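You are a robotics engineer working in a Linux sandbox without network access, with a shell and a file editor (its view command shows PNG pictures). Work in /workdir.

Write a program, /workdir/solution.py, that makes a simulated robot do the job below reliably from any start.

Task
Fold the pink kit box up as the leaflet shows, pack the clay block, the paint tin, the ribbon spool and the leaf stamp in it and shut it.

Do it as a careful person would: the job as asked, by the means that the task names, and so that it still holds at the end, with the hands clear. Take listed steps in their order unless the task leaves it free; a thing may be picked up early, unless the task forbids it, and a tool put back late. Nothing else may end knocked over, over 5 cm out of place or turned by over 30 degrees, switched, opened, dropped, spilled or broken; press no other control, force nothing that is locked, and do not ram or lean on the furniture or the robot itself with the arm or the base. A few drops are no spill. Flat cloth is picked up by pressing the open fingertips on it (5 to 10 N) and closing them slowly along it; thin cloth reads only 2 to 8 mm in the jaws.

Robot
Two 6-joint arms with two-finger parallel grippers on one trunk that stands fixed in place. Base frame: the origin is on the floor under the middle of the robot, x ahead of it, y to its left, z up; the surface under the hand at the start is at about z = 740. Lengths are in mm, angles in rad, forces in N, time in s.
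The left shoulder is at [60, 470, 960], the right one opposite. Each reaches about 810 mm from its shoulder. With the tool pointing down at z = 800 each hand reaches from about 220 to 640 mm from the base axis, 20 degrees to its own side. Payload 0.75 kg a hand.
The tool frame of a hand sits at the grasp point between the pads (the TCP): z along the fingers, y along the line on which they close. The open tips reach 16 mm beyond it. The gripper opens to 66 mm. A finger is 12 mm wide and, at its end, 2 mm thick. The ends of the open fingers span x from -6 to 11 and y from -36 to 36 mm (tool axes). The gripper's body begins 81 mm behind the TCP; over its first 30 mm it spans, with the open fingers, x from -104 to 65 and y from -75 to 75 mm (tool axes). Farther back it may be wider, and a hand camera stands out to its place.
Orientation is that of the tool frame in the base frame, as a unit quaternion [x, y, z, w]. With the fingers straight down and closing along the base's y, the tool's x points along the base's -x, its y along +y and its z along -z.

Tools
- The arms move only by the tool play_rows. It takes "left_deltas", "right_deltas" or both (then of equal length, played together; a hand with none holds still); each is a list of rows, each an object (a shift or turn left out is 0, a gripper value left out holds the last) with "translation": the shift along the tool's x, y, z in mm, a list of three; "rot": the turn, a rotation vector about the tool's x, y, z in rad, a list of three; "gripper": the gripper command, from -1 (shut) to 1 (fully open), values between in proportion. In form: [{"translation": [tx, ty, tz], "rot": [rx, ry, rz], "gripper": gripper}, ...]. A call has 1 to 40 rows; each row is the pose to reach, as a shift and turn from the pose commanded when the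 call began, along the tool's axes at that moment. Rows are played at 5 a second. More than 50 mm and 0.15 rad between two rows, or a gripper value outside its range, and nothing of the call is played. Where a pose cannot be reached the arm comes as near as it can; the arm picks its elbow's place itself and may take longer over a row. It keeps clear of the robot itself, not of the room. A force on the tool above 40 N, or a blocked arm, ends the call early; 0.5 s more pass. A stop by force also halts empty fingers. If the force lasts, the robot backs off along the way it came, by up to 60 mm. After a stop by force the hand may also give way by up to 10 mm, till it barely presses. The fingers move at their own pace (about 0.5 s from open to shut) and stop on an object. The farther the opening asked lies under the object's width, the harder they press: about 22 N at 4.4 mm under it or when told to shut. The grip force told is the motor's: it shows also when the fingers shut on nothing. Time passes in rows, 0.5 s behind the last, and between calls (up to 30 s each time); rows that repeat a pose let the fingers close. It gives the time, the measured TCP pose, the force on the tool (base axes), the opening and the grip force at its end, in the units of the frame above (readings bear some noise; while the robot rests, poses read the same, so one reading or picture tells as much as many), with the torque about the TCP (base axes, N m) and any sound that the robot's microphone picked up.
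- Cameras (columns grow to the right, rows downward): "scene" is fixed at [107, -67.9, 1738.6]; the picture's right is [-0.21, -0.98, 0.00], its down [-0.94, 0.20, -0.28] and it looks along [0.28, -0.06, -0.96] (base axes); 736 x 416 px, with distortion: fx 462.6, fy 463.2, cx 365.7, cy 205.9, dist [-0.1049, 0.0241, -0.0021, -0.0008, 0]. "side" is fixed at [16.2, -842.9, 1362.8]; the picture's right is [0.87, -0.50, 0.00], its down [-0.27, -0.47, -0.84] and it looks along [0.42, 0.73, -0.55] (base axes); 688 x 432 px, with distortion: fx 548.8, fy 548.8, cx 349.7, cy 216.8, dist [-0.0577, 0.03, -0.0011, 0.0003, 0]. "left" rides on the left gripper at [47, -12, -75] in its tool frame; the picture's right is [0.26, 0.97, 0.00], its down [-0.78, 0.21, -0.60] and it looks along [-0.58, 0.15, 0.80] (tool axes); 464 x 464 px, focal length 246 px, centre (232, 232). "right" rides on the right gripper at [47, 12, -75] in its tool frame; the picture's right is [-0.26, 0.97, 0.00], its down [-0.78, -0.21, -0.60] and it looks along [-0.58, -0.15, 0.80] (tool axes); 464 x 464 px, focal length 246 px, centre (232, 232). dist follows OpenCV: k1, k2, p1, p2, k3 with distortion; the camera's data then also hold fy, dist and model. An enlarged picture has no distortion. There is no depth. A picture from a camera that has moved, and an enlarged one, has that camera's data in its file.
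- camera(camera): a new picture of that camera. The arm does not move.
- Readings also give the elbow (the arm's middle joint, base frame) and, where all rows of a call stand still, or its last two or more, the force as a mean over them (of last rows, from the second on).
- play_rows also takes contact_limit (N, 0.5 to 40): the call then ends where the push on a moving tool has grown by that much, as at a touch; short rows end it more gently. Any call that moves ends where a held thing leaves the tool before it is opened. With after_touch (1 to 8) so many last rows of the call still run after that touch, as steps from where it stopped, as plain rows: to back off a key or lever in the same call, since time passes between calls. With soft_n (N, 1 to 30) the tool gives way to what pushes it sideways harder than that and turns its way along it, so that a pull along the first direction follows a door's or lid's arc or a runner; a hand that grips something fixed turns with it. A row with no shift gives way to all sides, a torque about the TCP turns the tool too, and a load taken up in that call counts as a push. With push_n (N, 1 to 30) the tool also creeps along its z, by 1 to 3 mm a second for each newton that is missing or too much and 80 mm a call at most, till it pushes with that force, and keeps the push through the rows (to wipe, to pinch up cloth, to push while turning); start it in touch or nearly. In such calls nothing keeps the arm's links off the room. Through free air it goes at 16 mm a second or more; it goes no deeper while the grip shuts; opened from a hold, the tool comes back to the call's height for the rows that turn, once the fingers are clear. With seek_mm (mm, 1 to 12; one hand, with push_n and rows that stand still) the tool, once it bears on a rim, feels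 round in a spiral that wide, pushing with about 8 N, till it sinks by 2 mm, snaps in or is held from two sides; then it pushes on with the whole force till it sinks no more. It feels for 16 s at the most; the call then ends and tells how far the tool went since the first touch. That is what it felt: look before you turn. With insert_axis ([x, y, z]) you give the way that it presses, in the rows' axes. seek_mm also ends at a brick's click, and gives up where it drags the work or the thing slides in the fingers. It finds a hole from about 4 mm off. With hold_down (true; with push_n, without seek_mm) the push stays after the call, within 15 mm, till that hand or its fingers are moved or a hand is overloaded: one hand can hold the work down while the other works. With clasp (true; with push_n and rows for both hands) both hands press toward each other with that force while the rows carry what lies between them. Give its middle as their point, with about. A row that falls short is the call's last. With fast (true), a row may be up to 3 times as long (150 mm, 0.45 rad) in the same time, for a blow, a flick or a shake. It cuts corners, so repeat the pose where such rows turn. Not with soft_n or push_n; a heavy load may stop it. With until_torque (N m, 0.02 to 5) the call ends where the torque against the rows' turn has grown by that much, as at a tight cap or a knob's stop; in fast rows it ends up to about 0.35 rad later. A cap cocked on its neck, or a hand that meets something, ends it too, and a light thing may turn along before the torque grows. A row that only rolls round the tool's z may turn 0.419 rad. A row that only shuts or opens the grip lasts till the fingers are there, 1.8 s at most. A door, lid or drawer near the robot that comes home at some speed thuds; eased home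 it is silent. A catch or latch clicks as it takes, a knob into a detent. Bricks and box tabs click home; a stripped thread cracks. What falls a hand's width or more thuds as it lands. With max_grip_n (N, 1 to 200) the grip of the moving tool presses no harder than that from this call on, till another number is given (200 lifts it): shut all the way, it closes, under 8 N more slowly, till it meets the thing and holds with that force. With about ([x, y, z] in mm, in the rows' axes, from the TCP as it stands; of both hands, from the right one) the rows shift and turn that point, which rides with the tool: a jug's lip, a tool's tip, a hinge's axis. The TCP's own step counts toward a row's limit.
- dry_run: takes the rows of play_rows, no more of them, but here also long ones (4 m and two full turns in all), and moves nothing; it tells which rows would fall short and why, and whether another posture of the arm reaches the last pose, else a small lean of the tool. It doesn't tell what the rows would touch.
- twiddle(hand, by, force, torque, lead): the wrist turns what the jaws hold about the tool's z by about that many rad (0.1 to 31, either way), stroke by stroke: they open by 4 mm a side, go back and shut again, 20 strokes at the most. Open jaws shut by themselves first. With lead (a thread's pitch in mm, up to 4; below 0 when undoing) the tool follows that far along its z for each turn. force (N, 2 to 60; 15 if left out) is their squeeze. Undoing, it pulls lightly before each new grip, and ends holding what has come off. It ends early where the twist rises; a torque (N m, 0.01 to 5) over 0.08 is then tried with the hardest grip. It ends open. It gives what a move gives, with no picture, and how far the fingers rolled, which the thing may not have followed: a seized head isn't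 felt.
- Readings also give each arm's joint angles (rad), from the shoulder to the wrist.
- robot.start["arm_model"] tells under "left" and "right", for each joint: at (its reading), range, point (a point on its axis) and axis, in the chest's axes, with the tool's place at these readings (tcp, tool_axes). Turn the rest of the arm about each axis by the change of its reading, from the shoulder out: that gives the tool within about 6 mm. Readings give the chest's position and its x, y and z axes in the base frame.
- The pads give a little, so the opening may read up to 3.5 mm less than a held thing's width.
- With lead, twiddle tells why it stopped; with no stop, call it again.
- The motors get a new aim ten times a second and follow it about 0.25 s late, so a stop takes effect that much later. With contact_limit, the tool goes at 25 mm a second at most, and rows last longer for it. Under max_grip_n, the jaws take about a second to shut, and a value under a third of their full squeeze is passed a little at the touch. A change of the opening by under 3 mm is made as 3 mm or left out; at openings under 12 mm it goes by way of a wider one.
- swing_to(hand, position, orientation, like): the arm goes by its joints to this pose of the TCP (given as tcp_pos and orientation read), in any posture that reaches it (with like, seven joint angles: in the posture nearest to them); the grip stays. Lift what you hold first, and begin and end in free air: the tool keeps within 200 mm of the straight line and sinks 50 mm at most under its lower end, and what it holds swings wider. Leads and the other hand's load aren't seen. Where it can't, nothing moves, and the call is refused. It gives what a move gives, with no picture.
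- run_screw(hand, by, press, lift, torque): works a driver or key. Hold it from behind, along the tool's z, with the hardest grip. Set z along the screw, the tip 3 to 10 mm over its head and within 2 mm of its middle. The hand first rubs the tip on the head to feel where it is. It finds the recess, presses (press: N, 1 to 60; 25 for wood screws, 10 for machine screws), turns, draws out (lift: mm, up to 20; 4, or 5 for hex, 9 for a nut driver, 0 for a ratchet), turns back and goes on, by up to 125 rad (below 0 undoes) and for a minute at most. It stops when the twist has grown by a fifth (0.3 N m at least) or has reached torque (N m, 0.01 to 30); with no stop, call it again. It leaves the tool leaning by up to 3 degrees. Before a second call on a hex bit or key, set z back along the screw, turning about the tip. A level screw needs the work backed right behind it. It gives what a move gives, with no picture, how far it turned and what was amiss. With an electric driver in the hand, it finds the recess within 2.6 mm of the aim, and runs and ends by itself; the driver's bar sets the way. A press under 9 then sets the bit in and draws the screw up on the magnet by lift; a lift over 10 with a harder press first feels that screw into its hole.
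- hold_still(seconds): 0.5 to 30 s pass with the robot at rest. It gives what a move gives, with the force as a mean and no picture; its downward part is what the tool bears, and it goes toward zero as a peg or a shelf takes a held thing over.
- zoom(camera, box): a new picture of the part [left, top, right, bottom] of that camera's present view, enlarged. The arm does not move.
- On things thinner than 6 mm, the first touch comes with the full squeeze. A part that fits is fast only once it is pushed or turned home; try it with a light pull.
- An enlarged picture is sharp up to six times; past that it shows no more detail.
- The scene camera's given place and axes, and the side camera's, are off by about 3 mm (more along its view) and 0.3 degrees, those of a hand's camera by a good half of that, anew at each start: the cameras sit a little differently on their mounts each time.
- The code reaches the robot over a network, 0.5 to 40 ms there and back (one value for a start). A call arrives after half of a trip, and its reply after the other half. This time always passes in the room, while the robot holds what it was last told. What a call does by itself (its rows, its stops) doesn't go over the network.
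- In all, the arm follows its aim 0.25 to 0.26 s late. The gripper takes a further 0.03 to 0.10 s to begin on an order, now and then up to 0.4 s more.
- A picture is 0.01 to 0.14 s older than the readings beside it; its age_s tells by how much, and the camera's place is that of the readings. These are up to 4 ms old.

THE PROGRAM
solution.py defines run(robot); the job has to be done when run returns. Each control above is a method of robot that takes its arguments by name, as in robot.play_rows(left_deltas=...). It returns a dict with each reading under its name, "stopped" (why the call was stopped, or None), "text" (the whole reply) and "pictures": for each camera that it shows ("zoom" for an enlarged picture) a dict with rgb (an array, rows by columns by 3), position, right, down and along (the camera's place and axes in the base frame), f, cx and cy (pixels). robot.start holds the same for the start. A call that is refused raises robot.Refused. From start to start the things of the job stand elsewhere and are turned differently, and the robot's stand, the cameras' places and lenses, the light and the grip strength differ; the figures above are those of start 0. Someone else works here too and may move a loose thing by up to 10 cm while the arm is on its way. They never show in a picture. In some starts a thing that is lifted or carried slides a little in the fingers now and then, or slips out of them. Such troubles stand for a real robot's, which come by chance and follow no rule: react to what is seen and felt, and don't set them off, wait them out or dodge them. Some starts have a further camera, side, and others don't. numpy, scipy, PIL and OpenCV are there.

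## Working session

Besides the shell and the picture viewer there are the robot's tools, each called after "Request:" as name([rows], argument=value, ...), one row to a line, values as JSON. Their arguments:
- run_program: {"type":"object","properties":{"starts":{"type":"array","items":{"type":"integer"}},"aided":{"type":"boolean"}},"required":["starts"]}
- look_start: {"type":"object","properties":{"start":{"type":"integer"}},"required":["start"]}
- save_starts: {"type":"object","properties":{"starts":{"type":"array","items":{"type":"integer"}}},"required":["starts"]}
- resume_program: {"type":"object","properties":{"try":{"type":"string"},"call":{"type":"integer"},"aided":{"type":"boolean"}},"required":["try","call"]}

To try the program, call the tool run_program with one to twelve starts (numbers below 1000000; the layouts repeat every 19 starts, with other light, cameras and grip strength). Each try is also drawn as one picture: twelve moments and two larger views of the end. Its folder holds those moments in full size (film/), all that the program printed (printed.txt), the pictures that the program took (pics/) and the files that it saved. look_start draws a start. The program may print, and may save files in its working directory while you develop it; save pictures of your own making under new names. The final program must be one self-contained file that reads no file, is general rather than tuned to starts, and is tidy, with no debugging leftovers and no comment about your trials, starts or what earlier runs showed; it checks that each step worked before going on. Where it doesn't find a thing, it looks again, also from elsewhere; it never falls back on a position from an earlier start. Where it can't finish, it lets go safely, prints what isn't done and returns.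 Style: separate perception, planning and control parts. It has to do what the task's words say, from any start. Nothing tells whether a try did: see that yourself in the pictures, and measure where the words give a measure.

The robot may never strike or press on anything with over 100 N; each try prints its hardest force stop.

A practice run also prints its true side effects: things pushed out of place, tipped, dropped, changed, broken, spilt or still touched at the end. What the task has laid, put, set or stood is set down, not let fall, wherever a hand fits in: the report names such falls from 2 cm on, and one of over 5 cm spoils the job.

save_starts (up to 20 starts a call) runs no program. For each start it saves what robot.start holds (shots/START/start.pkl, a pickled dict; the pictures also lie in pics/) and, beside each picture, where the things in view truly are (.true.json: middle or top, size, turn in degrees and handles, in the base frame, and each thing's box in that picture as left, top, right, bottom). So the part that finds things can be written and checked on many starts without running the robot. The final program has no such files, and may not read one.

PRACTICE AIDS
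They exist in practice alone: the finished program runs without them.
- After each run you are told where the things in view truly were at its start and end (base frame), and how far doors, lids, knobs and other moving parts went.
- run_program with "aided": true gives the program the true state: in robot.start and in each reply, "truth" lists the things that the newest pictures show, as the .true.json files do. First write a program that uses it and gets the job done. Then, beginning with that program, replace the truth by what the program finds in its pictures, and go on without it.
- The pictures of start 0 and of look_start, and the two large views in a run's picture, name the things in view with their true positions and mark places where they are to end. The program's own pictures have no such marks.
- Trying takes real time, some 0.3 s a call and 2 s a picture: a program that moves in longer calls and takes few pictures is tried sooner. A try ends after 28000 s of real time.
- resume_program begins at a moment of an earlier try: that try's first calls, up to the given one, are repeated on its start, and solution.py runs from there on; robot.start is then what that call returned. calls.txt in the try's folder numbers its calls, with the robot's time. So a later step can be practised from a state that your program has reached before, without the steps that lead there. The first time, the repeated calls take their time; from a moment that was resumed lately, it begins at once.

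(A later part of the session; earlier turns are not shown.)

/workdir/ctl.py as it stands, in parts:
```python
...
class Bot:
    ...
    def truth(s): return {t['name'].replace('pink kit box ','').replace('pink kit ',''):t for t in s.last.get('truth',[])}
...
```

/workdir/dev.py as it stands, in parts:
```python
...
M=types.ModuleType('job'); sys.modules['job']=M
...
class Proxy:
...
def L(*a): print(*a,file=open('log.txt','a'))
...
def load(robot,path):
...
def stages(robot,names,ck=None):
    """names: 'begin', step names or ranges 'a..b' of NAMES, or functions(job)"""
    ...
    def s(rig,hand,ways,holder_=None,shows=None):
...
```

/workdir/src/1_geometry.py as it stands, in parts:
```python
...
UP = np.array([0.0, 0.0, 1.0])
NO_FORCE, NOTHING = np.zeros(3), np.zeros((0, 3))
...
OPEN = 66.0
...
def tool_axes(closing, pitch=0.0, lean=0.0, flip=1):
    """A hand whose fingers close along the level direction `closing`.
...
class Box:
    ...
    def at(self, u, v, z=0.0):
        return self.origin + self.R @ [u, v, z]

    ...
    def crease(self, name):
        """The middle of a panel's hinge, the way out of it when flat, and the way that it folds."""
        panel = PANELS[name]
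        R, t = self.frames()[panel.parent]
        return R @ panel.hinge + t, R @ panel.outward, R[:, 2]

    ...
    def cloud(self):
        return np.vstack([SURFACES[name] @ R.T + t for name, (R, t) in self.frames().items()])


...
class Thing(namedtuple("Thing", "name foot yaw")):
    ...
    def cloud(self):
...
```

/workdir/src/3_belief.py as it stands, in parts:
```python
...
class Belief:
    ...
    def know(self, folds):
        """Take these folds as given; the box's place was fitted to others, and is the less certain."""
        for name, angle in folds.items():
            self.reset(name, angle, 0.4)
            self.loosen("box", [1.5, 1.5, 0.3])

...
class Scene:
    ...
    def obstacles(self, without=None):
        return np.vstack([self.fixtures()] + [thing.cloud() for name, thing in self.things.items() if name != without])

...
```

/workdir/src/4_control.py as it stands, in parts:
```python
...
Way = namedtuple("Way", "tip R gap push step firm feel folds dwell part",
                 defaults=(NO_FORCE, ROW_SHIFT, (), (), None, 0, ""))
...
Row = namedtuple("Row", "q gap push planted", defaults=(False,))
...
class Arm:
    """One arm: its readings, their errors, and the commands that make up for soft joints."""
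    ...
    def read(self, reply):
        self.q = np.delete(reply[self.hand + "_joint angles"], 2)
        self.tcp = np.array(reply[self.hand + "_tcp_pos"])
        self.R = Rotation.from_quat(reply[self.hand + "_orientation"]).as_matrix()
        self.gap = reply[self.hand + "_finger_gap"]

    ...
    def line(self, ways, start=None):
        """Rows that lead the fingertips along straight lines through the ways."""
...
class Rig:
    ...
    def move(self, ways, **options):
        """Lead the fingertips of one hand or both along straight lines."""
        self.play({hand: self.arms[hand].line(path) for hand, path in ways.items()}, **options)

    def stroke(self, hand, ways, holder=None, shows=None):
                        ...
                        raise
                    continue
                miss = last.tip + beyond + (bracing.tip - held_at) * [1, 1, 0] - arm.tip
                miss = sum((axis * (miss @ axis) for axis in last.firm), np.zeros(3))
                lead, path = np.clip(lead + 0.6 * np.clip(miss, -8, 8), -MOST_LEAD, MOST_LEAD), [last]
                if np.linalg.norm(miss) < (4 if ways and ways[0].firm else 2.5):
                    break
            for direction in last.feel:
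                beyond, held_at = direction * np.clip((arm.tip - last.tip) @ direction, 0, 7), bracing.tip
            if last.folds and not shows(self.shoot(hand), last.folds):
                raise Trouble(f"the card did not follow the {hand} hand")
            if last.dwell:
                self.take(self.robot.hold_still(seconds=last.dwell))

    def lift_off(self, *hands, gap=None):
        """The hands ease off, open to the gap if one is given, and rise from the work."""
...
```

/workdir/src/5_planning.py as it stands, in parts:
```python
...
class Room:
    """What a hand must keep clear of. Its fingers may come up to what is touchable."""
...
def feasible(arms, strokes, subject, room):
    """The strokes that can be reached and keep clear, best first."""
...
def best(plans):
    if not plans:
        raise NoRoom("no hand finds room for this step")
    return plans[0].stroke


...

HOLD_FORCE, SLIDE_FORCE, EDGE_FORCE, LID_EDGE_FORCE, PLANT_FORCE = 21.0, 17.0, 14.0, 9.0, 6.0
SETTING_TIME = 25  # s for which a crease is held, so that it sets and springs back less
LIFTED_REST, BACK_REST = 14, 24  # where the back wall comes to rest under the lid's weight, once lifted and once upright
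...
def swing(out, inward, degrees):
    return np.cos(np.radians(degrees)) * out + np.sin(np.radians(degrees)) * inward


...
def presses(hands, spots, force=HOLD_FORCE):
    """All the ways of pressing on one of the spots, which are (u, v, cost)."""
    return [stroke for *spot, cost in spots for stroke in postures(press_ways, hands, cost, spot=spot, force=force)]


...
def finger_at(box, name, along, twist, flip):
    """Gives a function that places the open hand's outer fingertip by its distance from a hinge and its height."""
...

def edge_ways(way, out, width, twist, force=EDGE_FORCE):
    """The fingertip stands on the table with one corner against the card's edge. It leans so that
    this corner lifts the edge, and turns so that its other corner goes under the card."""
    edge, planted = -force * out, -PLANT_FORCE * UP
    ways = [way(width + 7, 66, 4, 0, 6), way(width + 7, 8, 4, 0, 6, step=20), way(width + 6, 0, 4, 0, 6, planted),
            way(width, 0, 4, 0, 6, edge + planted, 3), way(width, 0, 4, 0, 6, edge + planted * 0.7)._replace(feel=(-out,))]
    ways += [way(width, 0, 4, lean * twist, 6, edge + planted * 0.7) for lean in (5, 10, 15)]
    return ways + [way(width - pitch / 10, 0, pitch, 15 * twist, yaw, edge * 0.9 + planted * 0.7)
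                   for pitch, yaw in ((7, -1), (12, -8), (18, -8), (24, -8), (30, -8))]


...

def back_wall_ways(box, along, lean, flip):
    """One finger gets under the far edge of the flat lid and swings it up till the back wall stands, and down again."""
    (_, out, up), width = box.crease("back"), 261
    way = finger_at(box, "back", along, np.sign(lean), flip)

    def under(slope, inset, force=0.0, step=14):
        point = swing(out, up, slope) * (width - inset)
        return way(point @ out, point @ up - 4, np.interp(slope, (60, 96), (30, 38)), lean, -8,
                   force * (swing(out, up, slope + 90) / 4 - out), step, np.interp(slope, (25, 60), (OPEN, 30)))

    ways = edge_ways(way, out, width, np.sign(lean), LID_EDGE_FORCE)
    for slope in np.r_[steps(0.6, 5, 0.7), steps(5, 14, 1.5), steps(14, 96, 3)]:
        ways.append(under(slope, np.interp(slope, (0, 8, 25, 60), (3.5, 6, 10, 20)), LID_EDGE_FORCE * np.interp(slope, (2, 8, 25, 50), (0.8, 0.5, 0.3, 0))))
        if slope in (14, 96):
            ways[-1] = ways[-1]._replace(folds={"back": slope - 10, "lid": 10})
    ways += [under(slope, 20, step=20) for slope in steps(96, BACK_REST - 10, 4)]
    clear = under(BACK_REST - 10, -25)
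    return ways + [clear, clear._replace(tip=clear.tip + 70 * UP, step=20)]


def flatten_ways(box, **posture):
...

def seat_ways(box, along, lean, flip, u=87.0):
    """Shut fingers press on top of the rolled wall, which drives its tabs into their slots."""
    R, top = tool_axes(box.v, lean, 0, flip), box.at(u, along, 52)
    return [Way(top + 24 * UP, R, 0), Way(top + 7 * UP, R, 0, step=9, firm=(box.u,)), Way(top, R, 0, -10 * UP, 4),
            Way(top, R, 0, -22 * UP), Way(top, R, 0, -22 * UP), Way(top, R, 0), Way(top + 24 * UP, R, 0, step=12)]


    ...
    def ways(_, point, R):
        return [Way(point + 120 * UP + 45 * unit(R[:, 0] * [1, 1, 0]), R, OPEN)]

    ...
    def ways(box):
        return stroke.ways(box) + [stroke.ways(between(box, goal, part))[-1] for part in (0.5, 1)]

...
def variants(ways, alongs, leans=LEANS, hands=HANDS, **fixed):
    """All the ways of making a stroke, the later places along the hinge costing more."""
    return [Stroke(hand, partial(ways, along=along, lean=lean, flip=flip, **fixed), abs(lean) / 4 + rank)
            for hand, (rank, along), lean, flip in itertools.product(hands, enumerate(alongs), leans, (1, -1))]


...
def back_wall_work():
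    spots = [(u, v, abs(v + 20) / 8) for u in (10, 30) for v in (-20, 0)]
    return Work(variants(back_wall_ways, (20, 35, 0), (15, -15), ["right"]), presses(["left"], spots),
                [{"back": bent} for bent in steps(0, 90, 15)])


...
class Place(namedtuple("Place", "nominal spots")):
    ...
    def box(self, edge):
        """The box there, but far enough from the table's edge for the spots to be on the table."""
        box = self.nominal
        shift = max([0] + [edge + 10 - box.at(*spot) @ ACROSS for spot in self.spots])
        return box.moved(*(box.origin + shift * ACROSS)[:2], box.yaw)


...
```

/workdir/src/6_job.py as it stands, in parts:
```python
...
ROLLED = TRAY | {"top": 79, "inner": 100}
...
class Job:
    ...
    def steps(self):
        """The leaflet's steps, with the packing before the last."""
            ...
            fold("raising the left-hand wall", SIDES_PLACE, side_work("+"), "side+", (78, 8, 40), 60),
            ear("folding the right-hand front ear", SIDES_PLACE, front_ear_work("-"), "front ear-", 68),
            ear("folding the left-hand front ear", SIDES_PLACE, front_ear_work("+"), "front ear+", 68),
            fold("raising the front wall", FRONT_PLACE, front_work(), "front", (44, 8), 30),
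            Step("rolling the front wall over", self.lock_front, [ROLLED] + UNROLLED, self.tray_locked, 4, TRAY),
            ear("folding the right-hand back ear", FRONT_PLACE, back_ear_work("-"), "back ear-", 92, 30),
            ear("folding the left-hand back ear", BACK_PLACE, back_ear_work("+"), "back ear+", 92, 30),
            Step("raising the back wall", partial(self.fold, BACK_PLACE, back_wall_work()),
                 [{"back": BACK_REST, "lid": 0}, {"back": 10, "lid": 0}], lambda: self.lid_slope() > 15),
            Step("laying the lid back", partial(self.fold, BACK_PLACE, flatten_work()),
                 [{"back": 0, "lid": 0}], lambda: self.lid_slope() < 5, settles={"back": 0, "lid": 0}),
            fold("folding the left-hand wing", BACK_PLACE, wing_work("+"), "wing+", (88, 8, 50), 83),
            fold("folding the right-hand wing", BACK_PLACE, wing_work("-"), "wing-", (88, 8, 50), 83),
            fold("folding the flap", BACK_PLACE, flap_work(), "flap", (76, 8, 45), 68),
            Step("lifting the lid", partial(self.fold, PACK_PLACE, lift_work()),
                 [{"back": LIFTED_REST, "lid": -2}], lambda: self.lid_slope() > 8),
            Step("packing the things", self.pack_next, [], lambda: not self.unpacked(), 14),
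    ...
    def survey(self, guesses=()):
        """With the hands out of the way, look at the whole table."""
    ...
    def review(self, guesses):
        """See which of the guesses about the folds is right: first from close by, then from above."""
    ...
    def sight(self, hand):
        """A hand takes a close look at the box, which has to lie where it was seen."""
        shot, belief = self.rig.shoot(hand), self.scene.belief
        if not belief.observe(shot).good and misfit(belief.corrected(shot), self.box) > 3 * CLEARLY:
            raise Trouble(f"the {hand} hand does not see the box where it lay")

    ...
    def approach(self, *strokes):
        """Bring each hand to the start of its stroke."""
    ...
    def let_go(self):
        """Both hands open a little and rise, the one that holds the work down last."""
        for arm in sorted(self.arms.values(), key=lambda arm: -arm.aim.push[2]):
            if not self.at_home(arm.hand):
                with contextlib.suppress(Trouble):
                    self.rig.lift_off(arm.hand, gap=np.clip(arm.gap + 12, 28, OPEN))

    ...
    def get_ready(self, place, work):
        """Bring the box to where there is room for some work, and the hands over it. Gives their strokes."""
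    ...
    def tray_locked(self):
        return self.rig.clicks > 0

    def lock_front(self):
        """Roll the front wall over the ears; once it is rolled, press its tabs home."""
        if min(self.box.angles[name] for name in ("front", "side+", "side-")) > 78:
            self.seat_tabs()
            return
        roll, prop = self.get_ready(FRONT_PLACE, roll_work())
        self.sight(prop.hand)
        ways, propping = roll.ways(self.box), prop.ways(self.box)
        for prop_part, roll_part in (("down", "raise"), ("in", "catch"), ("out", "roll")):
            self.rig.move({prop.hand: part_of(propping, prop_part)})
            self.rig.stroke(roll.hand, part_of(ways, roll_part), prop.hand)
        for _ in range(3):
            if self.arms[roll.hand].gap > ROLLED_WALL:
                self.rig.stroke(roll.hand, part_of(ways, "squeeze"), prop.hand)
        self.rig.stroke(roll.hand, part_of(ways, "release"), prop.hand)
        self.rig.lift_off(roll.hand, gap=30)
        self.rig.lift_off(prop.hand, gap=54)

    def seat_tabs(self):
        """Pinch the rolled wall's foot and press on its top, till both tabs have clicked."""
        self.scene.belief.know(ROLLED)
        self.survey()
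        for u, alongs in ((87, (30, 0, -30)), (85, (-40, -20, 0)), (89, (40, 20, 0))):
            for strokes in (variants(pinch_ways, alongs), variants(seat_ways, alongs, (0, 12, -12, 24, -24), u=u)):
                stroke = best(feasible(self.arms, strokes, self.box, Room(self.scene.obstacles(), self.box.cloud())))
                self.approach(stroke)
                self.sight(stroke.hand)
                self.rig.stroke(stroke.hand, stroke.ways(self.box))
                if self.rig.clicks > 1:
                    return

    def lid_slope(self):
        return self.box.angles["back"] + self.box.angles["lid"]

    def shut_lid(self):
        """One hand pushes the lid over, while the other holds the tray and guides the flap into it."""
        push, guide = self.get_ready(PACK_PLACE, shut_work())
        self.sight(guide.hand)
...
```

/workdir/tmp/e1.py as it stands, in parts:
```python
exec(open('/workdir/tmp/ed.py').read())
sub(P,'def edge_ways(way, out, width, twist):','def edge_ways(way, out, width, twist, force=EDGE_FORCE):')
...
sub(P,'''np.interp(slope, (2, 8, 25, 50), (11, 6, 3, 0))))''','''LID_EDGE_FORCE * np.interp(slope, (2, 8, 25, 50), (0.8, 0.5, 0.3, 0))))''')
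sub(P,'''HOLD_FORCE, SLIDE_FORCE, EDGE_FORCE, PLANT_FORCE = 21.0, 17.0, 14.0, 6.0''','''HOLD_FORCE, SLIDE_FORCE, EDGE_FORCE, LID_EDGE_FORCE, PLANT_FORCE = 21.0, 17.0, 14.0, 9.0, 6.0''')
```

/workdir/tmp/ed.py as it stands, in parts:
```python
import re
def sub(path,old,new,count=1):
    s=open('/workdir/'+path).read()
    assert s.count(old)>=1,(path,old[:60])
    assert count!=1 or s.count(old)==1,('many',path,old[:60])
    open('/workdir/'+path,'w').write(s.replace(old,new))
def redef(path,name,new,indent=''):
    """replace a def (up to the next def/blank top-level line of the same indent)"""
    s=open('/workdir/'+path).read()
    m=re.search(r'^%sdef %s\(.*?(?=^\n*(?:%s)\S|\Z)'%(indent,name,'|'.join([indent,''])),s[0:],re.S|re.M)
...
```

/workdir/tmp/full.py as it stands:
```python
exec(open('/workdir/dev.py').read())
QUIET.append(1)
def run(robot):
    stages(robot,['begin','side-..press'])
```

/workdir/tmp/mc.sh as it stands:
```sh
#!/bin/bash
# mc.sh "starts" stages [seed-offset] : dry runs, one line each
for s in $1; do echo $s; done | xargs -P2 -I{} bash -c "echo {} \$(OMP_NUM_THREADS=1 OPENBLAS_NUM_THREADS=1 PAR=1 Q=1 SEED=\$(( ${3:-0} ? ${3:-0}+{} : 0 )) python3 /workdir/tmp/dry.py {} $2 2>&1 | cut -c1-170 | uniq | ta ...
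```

```bash
cd /workdir && python3 - <<'EOF'
exec(open('/workdir/tmp/ed.py').read())
sub(C,'''                beyond, held_at = direction * np.clip((arm.tip - last.tip) @ direction, 0, 7), bracing.tip''','''                beyond, held_at = beyond + direction * np.clip((arm.tip - last.tip - beyond) @ direction, 0, 7), bracing.tip''')
sub(P,'''    ways = edge_ways(way, out, width, np.sign(lean), LID_EDGE_FORCE)
''','''    ways = edge_ways(way, out, width, np.sign(lean), LID_EDGE_FORCE)
    ways[2] = ways[2]._replace(feel=(UP,))
''')
EOF
cat > solution.py <<'EOF'
exec(open('/workdir/dev.py').read())
def trials(job):
    r=job.rig.robot; M.Job.clear_the_way=lambda *a:None; line=M.Arm.line
    def slow(s,ways,start=None):
        rows=line(s,ways,start); out=[]; last=s.aim
        for x in rows: out+=[Row((x.q+last.q)/2,(x.gap+last.gap)/2,(x.push+last.push)/2),x]; last=x
        return out
    for mode in ['base','slow','light']*4:
        M.LID_EDGE_FORCE=7 if mode=='light' else 9; w=M.back_wall_work(); res='ok'; L('T MODE',mode)
        if mode=='light': w=w._replace(holds=[h._replace(ways=partial(h.ways,force=16)) for h in w.holds])
        try:
            stroke,hold=job.get_ready(M.BACK_PLACE,w); c0=np.array(r.truth['pink kit box']['centre'])
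            job.rig.move({hold.hand:hold.ways(job.box)}); ways=stroke.ways(job.box); n=[i for i,x in enumerate(ways) if x.folds][0]
            if mode=='slow': M.Arm.line=slow
            job.rig.stroke(stroke.hand,ways[:n]+[ways[n]._replace(folds=None)],hold.hand); M.Arm.line=line
            res='ok %.0f'%r.truth['pink kit box lid flap']['centre'][2]
            e=ways[n]; job.rig.stroke(stroke.hand,[e._replace(tip=e.tip-25*job.box.u-25*UP,push=NO_FORCE,folds=None)],hold.hand)
        except Trouble as e: res=str(e)[20:55]
        M.Arm.line=line; slip=(np.array(r.truth['pink kit box']['centre'])-c0)@job.box.R
        job.let_go(); job.review([{'back':0,'lid':0}])
        print(mode,res,'slip',slip[:2])
def run(robot):
    stages(robot,[sync,trials],'/workdir/runs/070_start17/ck_bear+.pkl')
EOF
```

```text
(no output)
```

Request:
resume_program(try="070_start17", call=248, aided=true)

```text
start 17: the program ran to its end; ended at 1032 s after 213 calls; force stops 3, the hardest at 40 N; side effects: none; picture: runs/073_start17/film.png
truly, at the start (base frame, mm): pink kit box middle [326.0, -152.0, 741.0], turned 142.0 degrees; clay block middle [421.0, 78.0, 749.0], turned -35.0 degrees; pink kit box inside top [325.0, -153.0, 743.0], turned 142.0 degrees; paint tin middle [561.0, 27.0, 749.0], turned -145.0 degrees; ribbon spool middle [585.0, -162.0, 749.0], turned -117.0 degrees; leaf stamp middle [570.0, -77.0, 749.0], turned -128.0 degrees; pink kit box left side middle [413.0, -221.0, 741.0], turned to 0.0 degrees (shut 90.0, open 0.0); pink kit box left back ear middle [341.0, -311.0, 741.0], turned to 0.0 degrees (shut 90.0, open 0.0); pink kit box back wall middle [254.0, -243.0, 741.0], turned to -0.0 degrees (shut 90.0, open 0.0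); pink kit box right front ear middle [312.0, 9.0, 741.0], turned to -0.0 degrees (shut 90.0, open 0.0); pink kit box left front ear middle [485.0, -129.0, 741.0], turned to -0.0 degrees (shut 90.0, open 0.0); pink kit box front wall middle [398.0, -61.0, 741.0], turned to -0.0 degrees (shut 90.0, open 0.0); leaflet middle [397.0, -459.0, 873.0], turned -134.0 degrees; pink kit box inner wall middle [431.0, -19.0, 741.0], turned to 0.0 degrees (shut 90.0, open 0.0); pink kit box wall top middle [415.0, -40.0, 741.0], turned to -0.0 degrees (shut 90.0, open 0.0); pink kit box right side middle [239.0, -84.0, 741.0], turned to 0.0 degrees (shut 90.0, open 0.0)
truly, at the end (base frame, mm): pink kit box middle [509.0, 81.0, 741.0], turned 137.0 degrees; clay block middle [548.0, 246.0, 749.0], turned -96.0 degrees; pink kit box inside top [507.0, 80.0, 743.0], turned 137.0 degrees; paint tin middle [609.0, 171.0, 749.0], turned -116.0 degrees; ribbon spool middle [585.0, -162.0, 749.0], turned -117.0 degrees; leaf stamp middle [529.0, -208.0, 749.0], turned 142.0 degrees; leaflet middle [397.0, -459.0, 873.0], turned -134.0 degrees; pink kit box right side middle [445.0, 140.0, 766.0], turned to 88.9 degrees (shut 90.0, open 0.0); pink kit box right back ear middle [405.0, 58.0, 766.0], turned to 91.9 degrees (shut 90.0, open 0.0); pink kit box wall top middle [569.0, 146.0, 790.0], turned to 83.9 degrees (shut 90.0, open 0.0); pink kit box inner wall middle [566.0, 143.0, 767.0], turned to 95.2 degrees (shut 90.0, open 0.0); pink kit box front wall middle [571.0, 148.0, 766.0], turned to 89.4 degrees (shut 90.0, open 0.0); pink kit box lid flap middle [282.0, -162.0, 742.0], turned to 0.8 degrees (shut 90.0, open 0.0); pink kit box back wall middle [430.0, -4.0, 742.0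], turned to 0.1 degrees (shut 90.0, open 0.0); pink kit box right lid wing middle [278.0, -18.0, 742.0], turned to 0.2 degrees (shut 90.0, open 0.0); pink kit box left lid wing middle [426.0, -156.0, 742.0], turned to 0.3 degrees (shut 90.0, open 0.0)
truly, parts that move: pink kit box left side turns from 90 (shut) to 0 (open) degrees: 0 at the start, 0 to 88.9 on the way, 88.9 at the end; pink kit box left back ear turns from 90 (shut) to 0 (open) degrees: 0 at the start, 0 to 93.4 on the way, 92.5 at the end; pink kit box back wall turns from 90 (shut) to 0 (open) degrees: -0 at the start, -0.4 to 8.8 on the way, 0.1 at the end; pink kit box right front ear turns from 90 (shut) to 0 (open) degrees: -0 at the start, -0 to 89.6 on the way, 89.6 at the end; pink kit box left front ear turns from 90 (shut) to 0 (open) degrees: -0 at the start, -0 to -0 on the way, -0 at the end; pink kit box front wall turns from 90 (shut) to 0 (open) degrees: -0 at the start, -0 to 89.5 on the way, 89.4 at the end; pink kit box inner wall turns from 90 (shut) to 0 (open) degrees: 0 at the start, 0 to 96 on the way, 95.2 at the end; pink kit box wall top turns from 90 (shut) to 0 (open) degrees: -0 at the start, -0 to 85.1 on the way, 83.9 at the end
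sync cpu1 #251 t=617 box [399.8 315.8] 45.4 err [-5.   1.4 -0.6] 
base ok 802 slip [ 7.1 -0. ]
slow ok 805 slip [5.7 1.3]
light ok 800 slip [ 7.1 -0.3]
base stopped in row 12 (left hand): the  slip [7.8 3.6]
slow ok 806 slip [5.  0.7]
light ok 802 slip [ 7.8 -0.7]
base ok 805 slip [5.  0.7]
slow ok 805 slip [ 5.7 -0.2]
light ok 804 slip [ 7.1 -0. ]
base stopped in row 12 (left hand): the  slip [7.8 3.5]
slow stopped in row 23 (left hand): the  slip [7.1 2.8]
light ok 800 slip [ 8.5 -0.2]
trials cpu31 #461 t=1032 box [412.  296.9] 47.2 err [-7.8  0.4  0.2]
```

```bash
cd /workdir && python3 - <<'EOF'
exec(open('/workdir/tmp/ed.py').read())
sub(P,'''HOLD_FORCE, SLIDE_FORCE, EDGE_FORCE, LID_EDGE_FORCE, PLANT_FORCE = 21.0, 17.0, 14.0, 9.0, 6.0''','''HOLD_FORCE, SLIDE_FORCE, EDGE_FORCE, PLANT_FORCE = 21.0, 17.0, 14.0, 6.0''')
sub(P,'def edge_ways(way, out, width, twist, force=EDGE_FORCE):','def edge_ways(way, out, width, twist, force=EDGE_FORCE, feel=()):')
sub(P,'''way(width + 7, 8, 4, 0, 6, step=20), way(width + 6, 0, 4, 0, 6, planted),
            way(width, 0, 4, 0, 6, edge + planted, 3), way(''','''way(width + 7, 8, 4, 0, 6, step=20),
            way(width + 6, 0, 4, 0, 6, planted)._replace(feel=feel), way(width, 0, 4, 0, 6, edge + planted, 3),
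            way(''')
redef(P,'back_wall_ways','''
def back_wall_ways(box, along, lean, flip):
    """One finger gets under the far edge of the flat lid and swings it up till the back wall stands, and down again."""
    (_, out, up), width, force = box.crease("back"), 261, EDGE_FORCE / 2
    way = finger_at(box, "back", along, np.sign(lean), flip)

    def under(slope, inset, share=0.0, step=14):
        point, push = swing(out, up, slope) * (width - inset), share * force * (swing(out, up, slope + 90) / 4 - out)
        return way(point @ out, point @ up - 4, np.interp(slope, (60, 96), (30, 38)), lean, -8, push, step,
                   np.interp(slope, (25, 60), (OPEN, 30)))

    ways = edge_ways(way, out, width, np.sign(lean), force, feel=(UP,))
    for slope in np.r_[steps(0.6, 5, 0.7), steps(5, 14, 1.5), steps(14, 96, 3)]:
        rising = under(slope, np.interp(slope, (0, 8, 25, 60), (3.5, 6, 10, 20)),
                       np.interp(slope, (2, 8, 25, 50), (0.8, 0.5, 0.3, 0)))
        ways.append(rising._replace(folds={"back": slope - 10, "lid": 10}) if slope in (14, 96) else rising)
    ways += [under(slope, 20, step=20) for slope in steps(96, BACK_REST - 10, 4)]
    clear = under(BACK_REST - 10, -25)
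    return ways + [clear, clear._replace(tip=clear.tip + 70 * UP, step=20)]
''')
sub(P,'''["right"]), presses(["left"], spots),
                [{"back": bent} for bent in steps(0, 90, 15)])''','''["right"]), presses(["left"], spots, 15.0),
                [{"back": bent} for bent in steps(0, 90, 15)])''')
sub(J,'''lambda: self.lid_slope() > 15),''','''lambda: self.lid_slope() > 15, 6),''')
EOF
cp tmp/full.py solution.py; tmp/mc.sh "3 9" side-..press 200
```

```text
3 finished|
9 finished|
```

View /workdir/runs/070_start16/film.png

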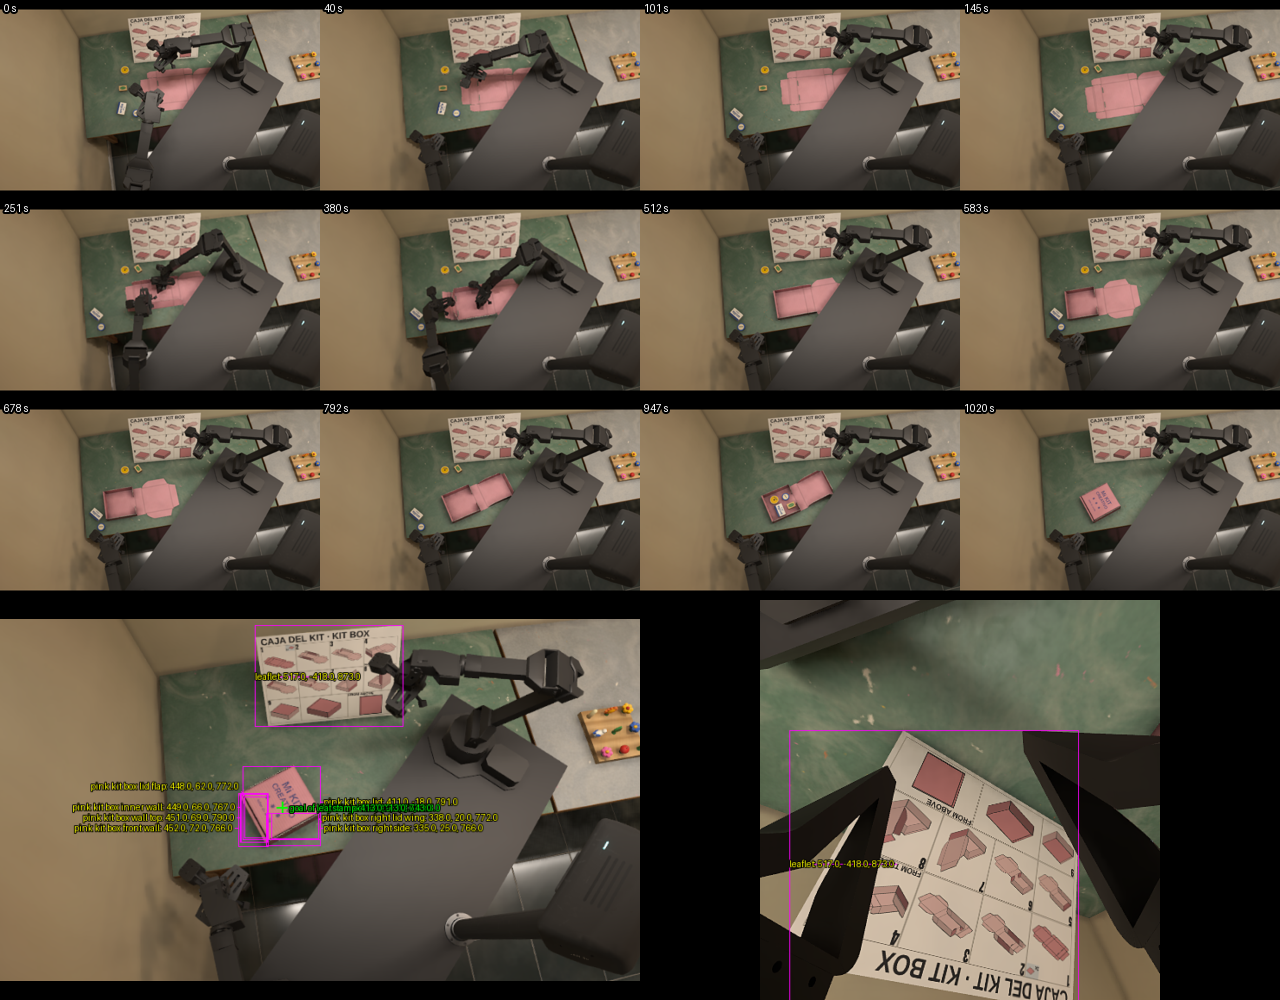

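```bash
cd /workdir && for f in runs/06[78]_start*/log.txt runs/070_start*/log.txt; do awk -v f=$(basename $(dirname $f)) 'BEGIN{printf f": "} /^STAGE/{s=$2; if(s=="roll")on=1} /click/{printf "[%s] ", (gsub(/click/,"")) } on&&/^#/{ if (match($0,/top=[0-9]+/)) { t=substr($0,RSTART+4,RLENGTH-4)+0; if(t>70&&t<92&&t!=p){ if(s!=ps)printf "%s:",s; ps=s; printf "%d ",t}; p=t}} END{print ""}' $f | cut -c1-200; done
```

```text
067_start0: roll:79 86 71 77 78 [2] 82 lift:83 82 
067_start5: roll:71 83 87 73 77 78 79 [2] 90 bear+:89 lift:88 
067_start6: roll:75 88 81 76 77 80 [2] 90 bear+:89 lift:88 shut:89 
067_start7: roll:82 87 86 71 79 80 [2] 
067_start8: roll:71 87 85 91 80 72 79 80 [2] bear+:81 
067_start9: roll:72 85 90 84 73 78 79 [2] 80 bear+:81 80 lift:81 
068_start1: roll:83 81 73 [2] 81 bear+:80 lift:81 shut:82 
068_start10: roll:78 89 72 79 80 [2] 89 bear+:88 
068_start11: roll:81 91 80 74 80 [2] 81 bear+:80 lift:81 shut:82 
068_start12: roll:80 87 85 84 73 78 79 80 [2] 88 bear+:87 lift:88 87 
068_start13: roll:82 80 73 77 78 79 [2] 90 bear+:89 lift:88 
068_start2: roll:71 84 82 73 77 78 79 [2] 90 bear+:89 lift:88 shut:89 
068_start3: roll:82 84 73 77 78 79 [2] 88 lift:87 
068_start4: roll:82 87 72 78 79 80 [2] 89 bear+:88 lift:89 88 
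070_start14: roll:72 83 79 73 79 80 [2] 90 bear+:89 flat:88 lift:89 88 
070_start15: roll:84 79 72 75 77 79 [2] 90 bear+:89 flat:88 
070_start16: roll:80 86 72 79 80 [2] bear+:81 80 lift:81 80 81 
070_start17: roll:81 82 73 78 79 80 [2] 85 wall:84 
070_start18: roll:84 83 74 [2] 81 bear+:82 81 lift:82 shut:83 
070_start7: roll:79 88 72 76 78 80 [2] 88 bear+:87 lift:88 87 
```

```bash
cd /workdir && for r in 070_start16 070_start17 070_start18 068_start11 067_start9 070_start15; do echo $r; grep -B2 -A3 click runs/$r/log.txt | grep "^#\|click" | sed -E 's/ side-=.*front=[0-9]+//; s/  */ /g; s/\[ /[/g; s/miss \[[^]]*\] //g; s/ (left|right) n=[0-9]+ tip[^|]* g[0-9]+ (left|right)/ \2/' | cut -c1-110; done
```

```text
070_start16
#212 left n=8 tip [313.9 257.5] z3.3 gap 34.0 F-0,0,2 g0 top=80 inner=99
 [213] heard: click, click
#213 left n=12 tip [313.9 258.6] z76.8 gap 34.5 F1,-0,-5 g0 top=80 inner=99
070_start17
#212 left n=3 tip [312.2 260.1] z56.1 gap 0.0 F-0,-3,3 g19 top=80 inner=100
 [213] heard: click, click
#213 left n=13 tip [311.8 261.9] z79.2 gap 0.0 F1,2,-2 g19 top=85 inner=94
070_start18
#184 right n=1 tip [177. 369.5] z8.1 gap 51.0 F-3,-1,16 g0 top=83 inner=83
#185 right n=9 tip [177.5 369.9] z8.6 gap 51.0 F5,-1,18 g0 top=74 inner=106
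 [186] heard: click, click
#186 right n=11 tip [177.3 369.2] z8.3 gap 51.2 F-1,-0,18 g0 top=81 inner=98
#187 left n=8 tip [311.5 245.4] z71.5 gap 30.5 F-1,-0,-3 g0 top=81 inner=98
#188 right n=11 tip [178.1 371.3] z72.0 gap 54.6 F-0,-0,-4 g0 top=81 inner=98
068_start11
#213 left n=8 tip [309.6 259.9] z3.2 gap 33.9 F0,-0,2 g0 top=80 inner=99
#214 left n=1 tip [309.2 261.2] z4.7 gap 33.9 F0,10,2 g0 top=80 inner=99
 [215] heard: click, click
#215 left n=12 tip [308.9 260.9] z77.9 gap 34.2 F-0,1,-4 g0 top=81 inner=98
067_start9
#200 left n=8 tip [314. 260.8] z4.5 gap 33.8 F-0,1,5 g0 top=79 inner=100
 [201] heard: click, click
#201 left n=12 tip [312.4 262. ] z78.0 gap 34.4 F1,2,-3 g0 top=80 inner=99
070_start15
#209 left n=3 tip [309.1 261.2] z56.9 gap 0.0 F-0,-1,2 g26 top=79 inner=100
 [210] heard: click, click
#210 left n=13 tip [308.3 262.5] z77.6 gap 0.0 F-0,-0,-4 g25 top=90 inner=89
```

```bash
cd /workdir && python3 - <<'EOF'
exec(open('/workdir/tmp/ed.py').read())
redef(P,'seat_ways','''
def seat_ways(box, along, lean, flip, u):
    """Shut fingers press on top of the rolled wall and then on its inner edge, which drives the tabs into their slots."""
    R, ways = tool_axes(box.v, lean, 0, flip), []
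    for top in (box.at(u, along, 52), box.at(u - 3, along, 52)):
        ways += [Way(top + 7 * UP, R, 0, step=9, firm=(box.u,)), Way(top, R, 0, -10 * UP, 4),
                 Way(top, R, 0, -22 * UP), Way(top, R, 0, -22 * UP), Way(top, R, 0), Way(top + 7 * UP, R, 0)]
    above = Way(box.at(u, along, 76), R, 0, step=12)
    return [above] + ways + [above]
''')
redef(J,'seat_tabs','''
    def seat_tabs(self):
        """Pinch the rolled wall's foot till both tabs have clicked, and press it down from the top."""
        self.scene.belief.know(ROLLED)
        self.survey()
        for u, alongs in ((87, (30, 0, -30)), (85, (-40, -20, 0)), (89, (40, 20, 0))):
            if self.rig.clicks < 2:
                self.work_alone(variants(pinch_ways, alongs), self.box.cloud())
            self.work_alone(variants(seat_ways, alongs, (0, 12, -12, 24, -24), u=u), self.box.cloud())
            if self.rig.clicks > 1:
                return

    def work_alone(self, strokes, card):
        """One hand makes the best of these strokes."""
        stroke = best(feasible(self.arms, strokes, self.box, Room(self.scene.obstacles(), card)))
        self.approach(stroke)
        self.sight(stroke.hand)
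        self.rig.stroke(stroke.hand, stroke.ways(self.box))
''','    ')
sub(J,'''        self.rig.lift_off(prop.hand, gap=54)
''','''        self.rig.lift_off(prop.hand, gap=54)
        if self.tray_locked():
            self.seat_tabs()
''')
EOF
grep "^thing leaf" runs/067_start8/log.txt | awk '{print $5,$6,$7,$8}' | uniq | sed -n '1,3p;$p'; tail -3 runs/067_start8/printed.txt | cut -c1-200; sed -n 74,135p src/1_geometry.py; python3 -c "
import pickle,glob
d=pickle.load(open(glob.glob('/workdir/shots/0/start.pkl')[0],'rb'))
print([j['range'] for j in d['arm_model']['right']['joints']] if 'joints' in d['arm_model']['right'] else d['arm_model']['right'])"
```

```text
[378.7 559.6] 260 0.86
[378. 556.1] 260 0.86
[379.4 557.5] 260 0.86
[432.4 611.9] 266 0.87
packing the things: no hand can take the leaf stamp to its place
packing the things did not work
FAILED in pack #401 t=919 box [286.6 296.1] 59.7 err [6.1 4.3 0.7] 
# ---- arms: shoulder swivel, shoulder, elbow and a three-axis wrist

SHOULDER = {"left": np.array([60.0, 470.0, 960.0]), "right": np.array([60.0, -470.0, 960.0])}
MIRROR = {"left": -1.0, "right": 1.0}
UPPER_ARM = np.array([59.55, 0.0, 300.0])
FOREARM, WRIST_TO_TCP = 300.0, 200.0
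TOOL_IN_FLANGE = np.array([[0.0, 0.0, 1.0], [0.0, 1.0, 0.0], [-1.0, 0.0, 0.0]])
JOINT_LOW = np.array([-3.0, -1.75, 0.45, -2.6, 0.2, -2.95])
JOINT_HIGH = np.array([3.0, 1.17, 3.0, 2.6, 2.1, 2.95])
TIP = np.array([3.0, 0.0, 16.0])  # midway between the fingertips, in tool axes
OPEN = 66.0

Posture = namedtuple("Posture", "tcp R jacobian elbow wrist")


def forward(hand, q):
    m, shoulder = MIRROR[hand], SHOULDER[hand]
    R1 = spin([0, 0, m * q[0]])
    R2 = R1 @ spin([0, q[1], 0])
    R3 = R2 @ spin([0, q[2] - np.pi / 2, 0])
    R4 = R3 @ spin([m * q[3], 0, 0])
    R5 = R4 @ spin([0, q[4], 0])
    R = R5 @ spin([m * q[5], 0, 0]) @ TOOL_IN_FLANGE
    elbow = shoulder + R2 @ UPPER_ARM
    wrist = elbow + FOREARM * R3[:, 0]
    tcp = wrist + WRIST_TO_TCP * R[:, 2]
    axes = np.array([m * UP, R1[:, 1], R1[:, 1], m * R3[:, 0], R4[:, 1], m * R5[:, 0]])
    arms = tcp - np.array([shoulder, shoulder, elbow, wrist, wrist, wrist])
    return Posture(tcp, R, np.vstack([np.cross(axes, arms).T, axes.T]), elbow, wrist)


def inverse(hand, tcp, R):
    """The elbow-up joint angles for a pose of the tool, or None beyond reach."""
    m, upper = MIRROR[hand], np.linalg.norm(UPPER_ARM)
    bend = np.arctan2(UPPER_ARM[0], UPPER_ARM[2])
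    d = tcp - WRIST_TO_TCP * R[:, 2] - SHOULDER[hand]
    span, swivel = np.linalg.norm(d), np.arctan2(d[1], d[0])
    if not 50 < span < upper + FOREARM:
        return None
    q2 = (np.arctan2(np.hypot(d[0], d[1]), d[2]) - bend
          - np.arccos((upper ** 2 + span ** 2 - FOREARM ** 2) / (2 * upper * span)))
    q3 = np.pi + bend - np.arccos((upper ** 2 + FOREARM ** 2 - span ** 2) / (2 * upper * FOREARM))
    M = (spin([0, 0, swivel]) @ spin([0, q2 + q3 - np.pi / 2, 0])).T @ R @ TOOL_IN_FLANGE.T
    return np.array([m * swivel, q2, q3, m * np.arctan2(M[1, 0], -M[2, 0]),
                     np.arccos(np.clip(M[0, 0], -1, 1)), m * np.arctan2(M[0, 1], M[0, 2])])


def comfortable(q):
    return q is not None and bool(np.all(q > JOINT_LOW) and np.all(q < JOINT_HIGH))


def tool_axes(closing, pitch=0.0, lean=0.0, flip=1):
    """A hand whose fingers close along the level direction `closing`.

    Pitch makes the fingers point that way, lean tips them about the closing line,
    and flip chooses the side of the hand camera.
    """
    side = np.cross(closing, UP)
    y = turn(side, pitch) @ closing
    z = turn(y, lean) @ turn(side, pitch) @ -UP
    return np.column_stack([np.cross(flip * y, z), flip * y, z])

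{'at': [0.57125, -0.02583, 0.0, 1.67656, 0.00035, 1.50186, 0.56915], 'range': [[-3.05433, 3.05433], [-1.81514, 1.22173], [0.0, 0.0], [0.03491, 3.10669], [-3.05433, 3.05433], [-1.8326, 2.19911], [-3.05433, 3.05433]], 'point': [[60.0, -470.0, -48.0], [60.0, -470.0, 0.0], [60.0, -470.0, 0.0], [103.6, -442.0, 301.4], [271.3, -334.2, 285.5], [355.1, -280.3, 277.5], [354.1, -280.9, 172.7]], 'axis': [[0.0, 0.0, 1.0], [-0.5407, 0.8412, 0.0], [0.0, 0.0, 0.0], [-0.5407, 0.8412, 0.0], [0.8385, 0.539, -0.0799], [-0.5407, 0.8412, 0.0004], [-0.0095, -0.0056, -0.9999]], 'slides': [False, False, False, False, False, False, False], 'tcp': [353.3, -281.4, 77.7], 'tool_axes': [[-1.0, -0.0013, 0.0087], [-0.0013, 1.0, -0.0056], [-0.0087, -0.0056, -0.9999]]}
```

```bash
cd /workdir && tmp/mc.sh "4 12" side-..press 300; cp -r src old/src_074; cp tmp/full.py solution.py
```

```text
12 finished|
4 finished|
```

Request:
run_program(starts=[100,101,102,103,104,105,106,107,108,109], aided=true)

```text
start 100: the program ran to its end; ended at 1270 s after 539 calls; force stops 1, the hardest at 40 N; side effects: none; picture: runs/074_start100/film.png
truly, at the start (base frame, mm): pink kit box middle [331.0, -135.0, 741.0], turned 140.0 degrees; clay block middle [491.0, 110.0, 749.0], turned -37.0 degrees; pink kit box inside top [330.0, -136.0, 743.0], turned 140.0 degrees; paint tin middle [553.0, 53.0, 749.0], turned -134.0 degrees; ribbon spool middle [524.0, -193.0, 749.0], turned -118.0 degrees; leaf stamp middle [597.0, -105.0, 749.0], turned -106.0 degrees; pink kit box right front ear middle [323.0, 27.0, 741.0], turned to -0.0 degrees (shut 90.0, open 0.0); pink kit box inner wall middle [441.0, -5.0, 741.0], turned to 0.0 degrees (shut 90.0, open 0.0); pink kit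 box wall top middle [423.0, -26.0, 741.0], turned to -0.0 degrees (shut 90.0, open 0.0); pink kit box front wall middle [406.0, -46.0, 741.0], turned to -0.0 degrees (shut 90.0, open 0.0); pink kit box left back ear middle [340.0, -294.0, 741.0], turned to 0.0 degrees (shut 90.0, open 0.0); pink kit box left side middle [415.0, -206.0, 741.0], turned to 0.0 degrees (shut 90.0, open 0.0); pink kit box right side middle [246.0, -63.0, 741.0], turned to 0.0 degrees (shut 90.0, open 0.0); pink kit box back wall middle [256.0, -223.0, 741.0], turned to -0.0 degrees (shut 90.0, open 0.0); pink kit box left lid wing middle [259.0, -375.0, 741.0], turned to 0.0 degrees (shut 90.0, open 0.0); pink kit box lid middle [184.0, -307.0, 741.0], turned to 0.0 degrees (shut 90.0, open 0.0)
truly, at the end (base frame, mm): pink kit box middle [421.0, 3.0, 741.0], turned 153.0 degrees; clay block middle [396.0, 19.0, 752.0], turned -33.0 degrees; pink kit box inside top [420.0, 1.0, 743.0], turned 153.0 degrees; paint tin middle [434.0, -55.0, 752.0], turned -178.0 degrees; ribbon spool middle [370.0, -24.0, 752.0], turned -116.0 degrees; leaf stamp middle [479.0, 22.0, 752.0], turned -149.0 degrees; pink kit box right front ear middle [410.0, 108.0, 766.0], turned to 89.6 degrees (shut 90.0, open 0.0); pink kit box wall top middle [461.0, 82.0, 790.0], turned to 88.8 degrees (shut 90.0, open 0.0); leaflet middle [489.0, -474.0, 873.0], turned -128.0 degrees; pink kit box front wall middle [463.0, 85.0, 766.0], turned to 89.4 degrees (shut 90.0, open 0.0); pink kit box inner wall middle [460.0, 78.0, 766.0], turned to 90.3 degrees (shut 90.0, open 0.0); pink kit box right side middle [344.0, 42.0, 766.0], turned to 89.4 degrees (shut 90.0, open 0.0); pink kit box lid flap middle [377.0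, -83.0, 950.0], turned to 74.5 degrees (shut 90.0, open 0.0); pink kit box lid middle [366.0, -105.0, 860.0], turned to 51.8 degrees (shut 90.0, open 0.0); pink kit box left front ear middle [513.0, 55.0, 766.0], turned to 89.6 degrees (shut 90.0, open 0.0); pink kit box left lid wing middle [448.0, -126.0, 862.0], turned to 87.4 degrees (shut 90.0, open 0.0)
truly, parts that move: pink kit box right front ear turns from 90 (shut) to 0 (open) degrees: -0 at the start, -0.2 to 91.3 on the way, 89.6 at the end; pink kit box inner wall turns from 90 (shut) to 0 (open) degrees: 0 at the start, 0 to 107.2 on the way, 90.3 at the end; pink kit box wall top turns from 90 (shut) to 0 (open) degrees: -0 at the start, -0 to 98.3 on the way, 88.8 at the end; pink kit box front wall turns from 90 (shut) to 0 (open) degrees: -0 at the start, -0.1 to 90.9 on the way, 89.4 at the end; pink kit box left back ear turns from 90 (shut) to 0 (open) degrees: 0 at the start, -2.1 to 172 on the way, 92.8 at the end; pink kit box left side turns from 90 (shut) to 0 (open) degrees: 0 at the start, 0 to 135.4 on the way, 89.2 at the end; pink kit box right side turns from 90 (shut) to 0 (open) degrees: 0 at the start, 0 to 134.1 on the way, 89.4 at the end; pink kit box back wall turns from 90 (shut) to 0 (open) degrees: -0 at the start, -0.6 to 83.5 on the way, 42.2 at the end
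setting the paint tin aside: the paint tin is not in the grip
shutting the lid: the box is not to be seen
shutting the lid: a move ended early: stopped in row 16 (right hand): the force on the tool passed its limit at 40 N (the readings are from after the stop); the commanded pose is now the measured one
setting the leaf stamp aside: the leaf stamp is not in the grip
setting the leaf stamp aside: the leaf stamp is not in the grip
setting the leaf stamp aside: the leaf stamp is not in the grip
setting the leaf stamp aside: the leaf stamp is not in the grip
setting the leaf stamp aside: the leaf stamp is not in the grip
shutting the lid: the box would not be moved into place
shutting the lid did not work
FAILED in shut #539 t=1270 box [299.1 296. ] 62.6 err [-0.2 -0.8 -0.4] back=37/42 lid=58/52 flap=76/74 backE+=92/93 wing+=94/87 wing-=90/87

start 101: the program ran to its end; ended at 815 s after 337 calls; force stops 0; side effects: none; picture: runs/074_start101/film.png
truly, at the start (base frame, mm): pink kit box middle [301.0, -93.0, 741.0], turned 125.0 degrees; clay block middle [422.0, 122.0, 749.0], turned -45.0 degrees; pink kit box inside top [300.0, -94.0, 743.0], turned 125.0 degrees; paint tin middle [507.0, 62.0, 749.0], turned -158.0 degrees; ribbon spool middle [435.0, -231.0, 749.0], turned -169.0 degrees; leaf stamp middle [621.0, -104.0, 749.0], turned -129.0 degrees; pink kit box left side middle [365.0, -184.0, 741.0], turned to 0.0 degrees (shut 90.0, open 0.0); pink kit box left back ear middle [271.0, -250.0, 741.0], turned to 0.0 degrees (shut 90.0, open 0.0); leaflet middle [490.0, -468.0, 873.0], turned -142.0 degrees; pink kit box left front ear middle [461.0, -116.0, 741.0], turned to -0.0 degrees (shut 90.0, open 0.0); pink kit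 box right front ear middle [333.0, 65.0, 741.0], turned to -0.0 degrees (shut 90.0, open 0.0); pink kit box back wall middle [206.0, -160.0, 741.0], turned to -0.0 degrees (shut 90.0, open 0.0); pink kit box front wall middle [396.0, -26.0, 741.0], turned to -0.0 degrees (shut 90.0, open 0.0); pink kit box wall top middle [418.0, -11.0, 741.0], turned to -0.0 degrees (shut 90.0, open 0.0); pink kit box inner wall middle [440.0, 5.0, 741.0], turned to 0.0 degrees (shut 90.0, open 0.0); pink kit box left lid wing middle [172.0, -308.0, 741.0], turned to 0.0 degrees (shut 90.0, open 0.0)
truly, at the end (base frame, mm): pink kit box middle [510.0, 70.0, 741.0], turned 138.0 degrees; clay block middle [547.0, 257.0, 749.0], turned -132.0 degrees; pink kit box inside top [509.0, 69.0, 743.0], turned 138.0 degrees; paint tin middle [581.0, 175.0, 749.0], turned -158.0 degrees; ribbon spool middle [462.0, -285.0, 749.0], turned -169.0 degrees; leaf stamp middle [621.0, -104.0, 749.0], turned -129.0 degrees; pink kit box right side middle [445.0, 128.0, 766.0], turned to 89.2 degrees (shut 90.0, open 0.0); pink kit box right front ear middle [526.0, 175.0, 766.0], turned to 89.6 degrees (shut 90.0, open 0.0); leaflet middle [490.0, -468.0, 873.0], turned -142.0 degrees; pink kit box right back ear middle [408.0, 45.0, 766.0], turned to 92.7 degrees (shut 90.0, open 0.0); pink kit box wall top middle [569.0, 137.0, 790.0], turned to 89.6 degrees (shut 90.0, open 0.0); pink kit box lid flap middle [299.0, -167.0, 763.0], turned to 76.0 degrees (shut 90.0, open 0.0); pink kit box inner wall middle [567.0, 134.0, 766.0], turned to 89.6 degrees (shut 90.0, open 0.0); pink kit box front wall middle [571.0, 139.0, 766.0], turned to 89.4 degrees (shut 90.0, open 0.0); pink kit box left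 lid wing middle [419.0, -155.0, 761.0], turned to 91.1 degrees (shut 90.0, open 0.0); pink kit box back wall middle [433.0, -16.0, 742.0], turned to 0.5 degrees (shut 90.0, open 0.0)
truly, parts that move: pink kit box left side turns from 90 (shut) to 0 (open) degrees: 0 at the start, 0 to 140.6 on the way, 89.2 at the end; pink kit box left back ear turns from 90 (shut) to 0 (open) degrees: 0 at the start, -12.6 to 172 on the way, 92.8 at the end; pink kit box left front ear turns from 90 (shut) to 0 (open) degrees: -0 at the start, -12.6 to 91.1 on the way, 89.6 at the end; pink kit box right front ear turns from 90 (shut) to 0 (open) degrees: -0 at the start, -0.2 to 91 on the way, 89.6 at the end; pink kit box back wall turns from 90 (shut) to 0 (open) degrees: -0 at the start, -0.5 to 82.9 on the way, 0.5 at the end; pink kit box front wall turns from 90 (shut) to 0 (open) degrees: -0 at the start, -0.1 to 90.8 on the way, 89.4 at the end; pink kit box wall top turns from 90 (shut) to 0 (open) degrees: -0 at the start, -0 to 98.3 on the way, 89.6 at the end; pink kit box inner wall turns from 90 (shut) to 0 (open) degrees: 0 at the start, 0 to 107.4 on the way, 89.6 at the end
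lifting the lid: no hand can take the paint tin to its place
lifting the lid: no hand can take the paint tin to its place
lifting the lid: no hand can take the paint tin to its place
lifting the lid: no hand can take the paint tin to its place
lifting the lid did not work
FAILED in lift #337 t=795 box [413.9 309.7] 48.1 err [1.7 3.7 0.1]

start 102: the program ran to its end; ended at 1002 s after 399 calls; force stops 0; side effects: none; picture: runs/074_start102/film.png
truly, at the start (base frame, mm): pink kit box middle [286.0, -116.0, 741.0], turned 118.0 degrees; clay block middle [396.0, 90.0, 749.0], turned -16.0 degrees; pink kit box inside top [285.0, -117.0, 743.0], turned 118.0 degrees; paint tin middle [514.0, -10.0, 749.0], turned -152.0 degrees; ribbon spool middle [568.0, -139.0, 749.0], turned -172.0 degrees; leaf stamp middle [624.0, -59.0, 749.0], turned -100.0 degrees; pink kit box right front ear middle [339.0, 37.0, 741.0], turned to -0.0 degrees (shut 90.0, open 0.0); pink kit box right side middle [235.0, -18.0, 741.0], turned to 0.0 degrees (shut 90.0, open 0.0); pink kit box wall top middle [413.0, -49.0, 741.0], turned to -0.0 degrees (shut 90.0, open 0.0); pink kit box front wall middle [389.0, -62.0, 741.0], turned to -0.0 degrees (shut 90.0, open 0.0); pink kit box inner wall middle [437.0, -37.0, 741.0], turned to 0.0 degrees (shut 90.0, open 0.0); pink kit box left side middle [338.0, -214.0, 741.0], turned to 0.0 degrees (shut 90.0, open 0.0); pink kit box left front ear middle [442.0, -159.0, 741.0], turned to -0.0 degrees (shut 90.0, open 0.0); pink kit box left back ear middle [236.0, -268.0, 741.0], turned to 0.0 degrees (shut 90.0, open 0.0); leaflet middle [577.0, -365.0, 873.0], turned -131.0 degrees; pink kit box back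 wall middle [184.0, -170.0, 741.0], turned to -0.0 degrees (shut 90.0, open 0.0)
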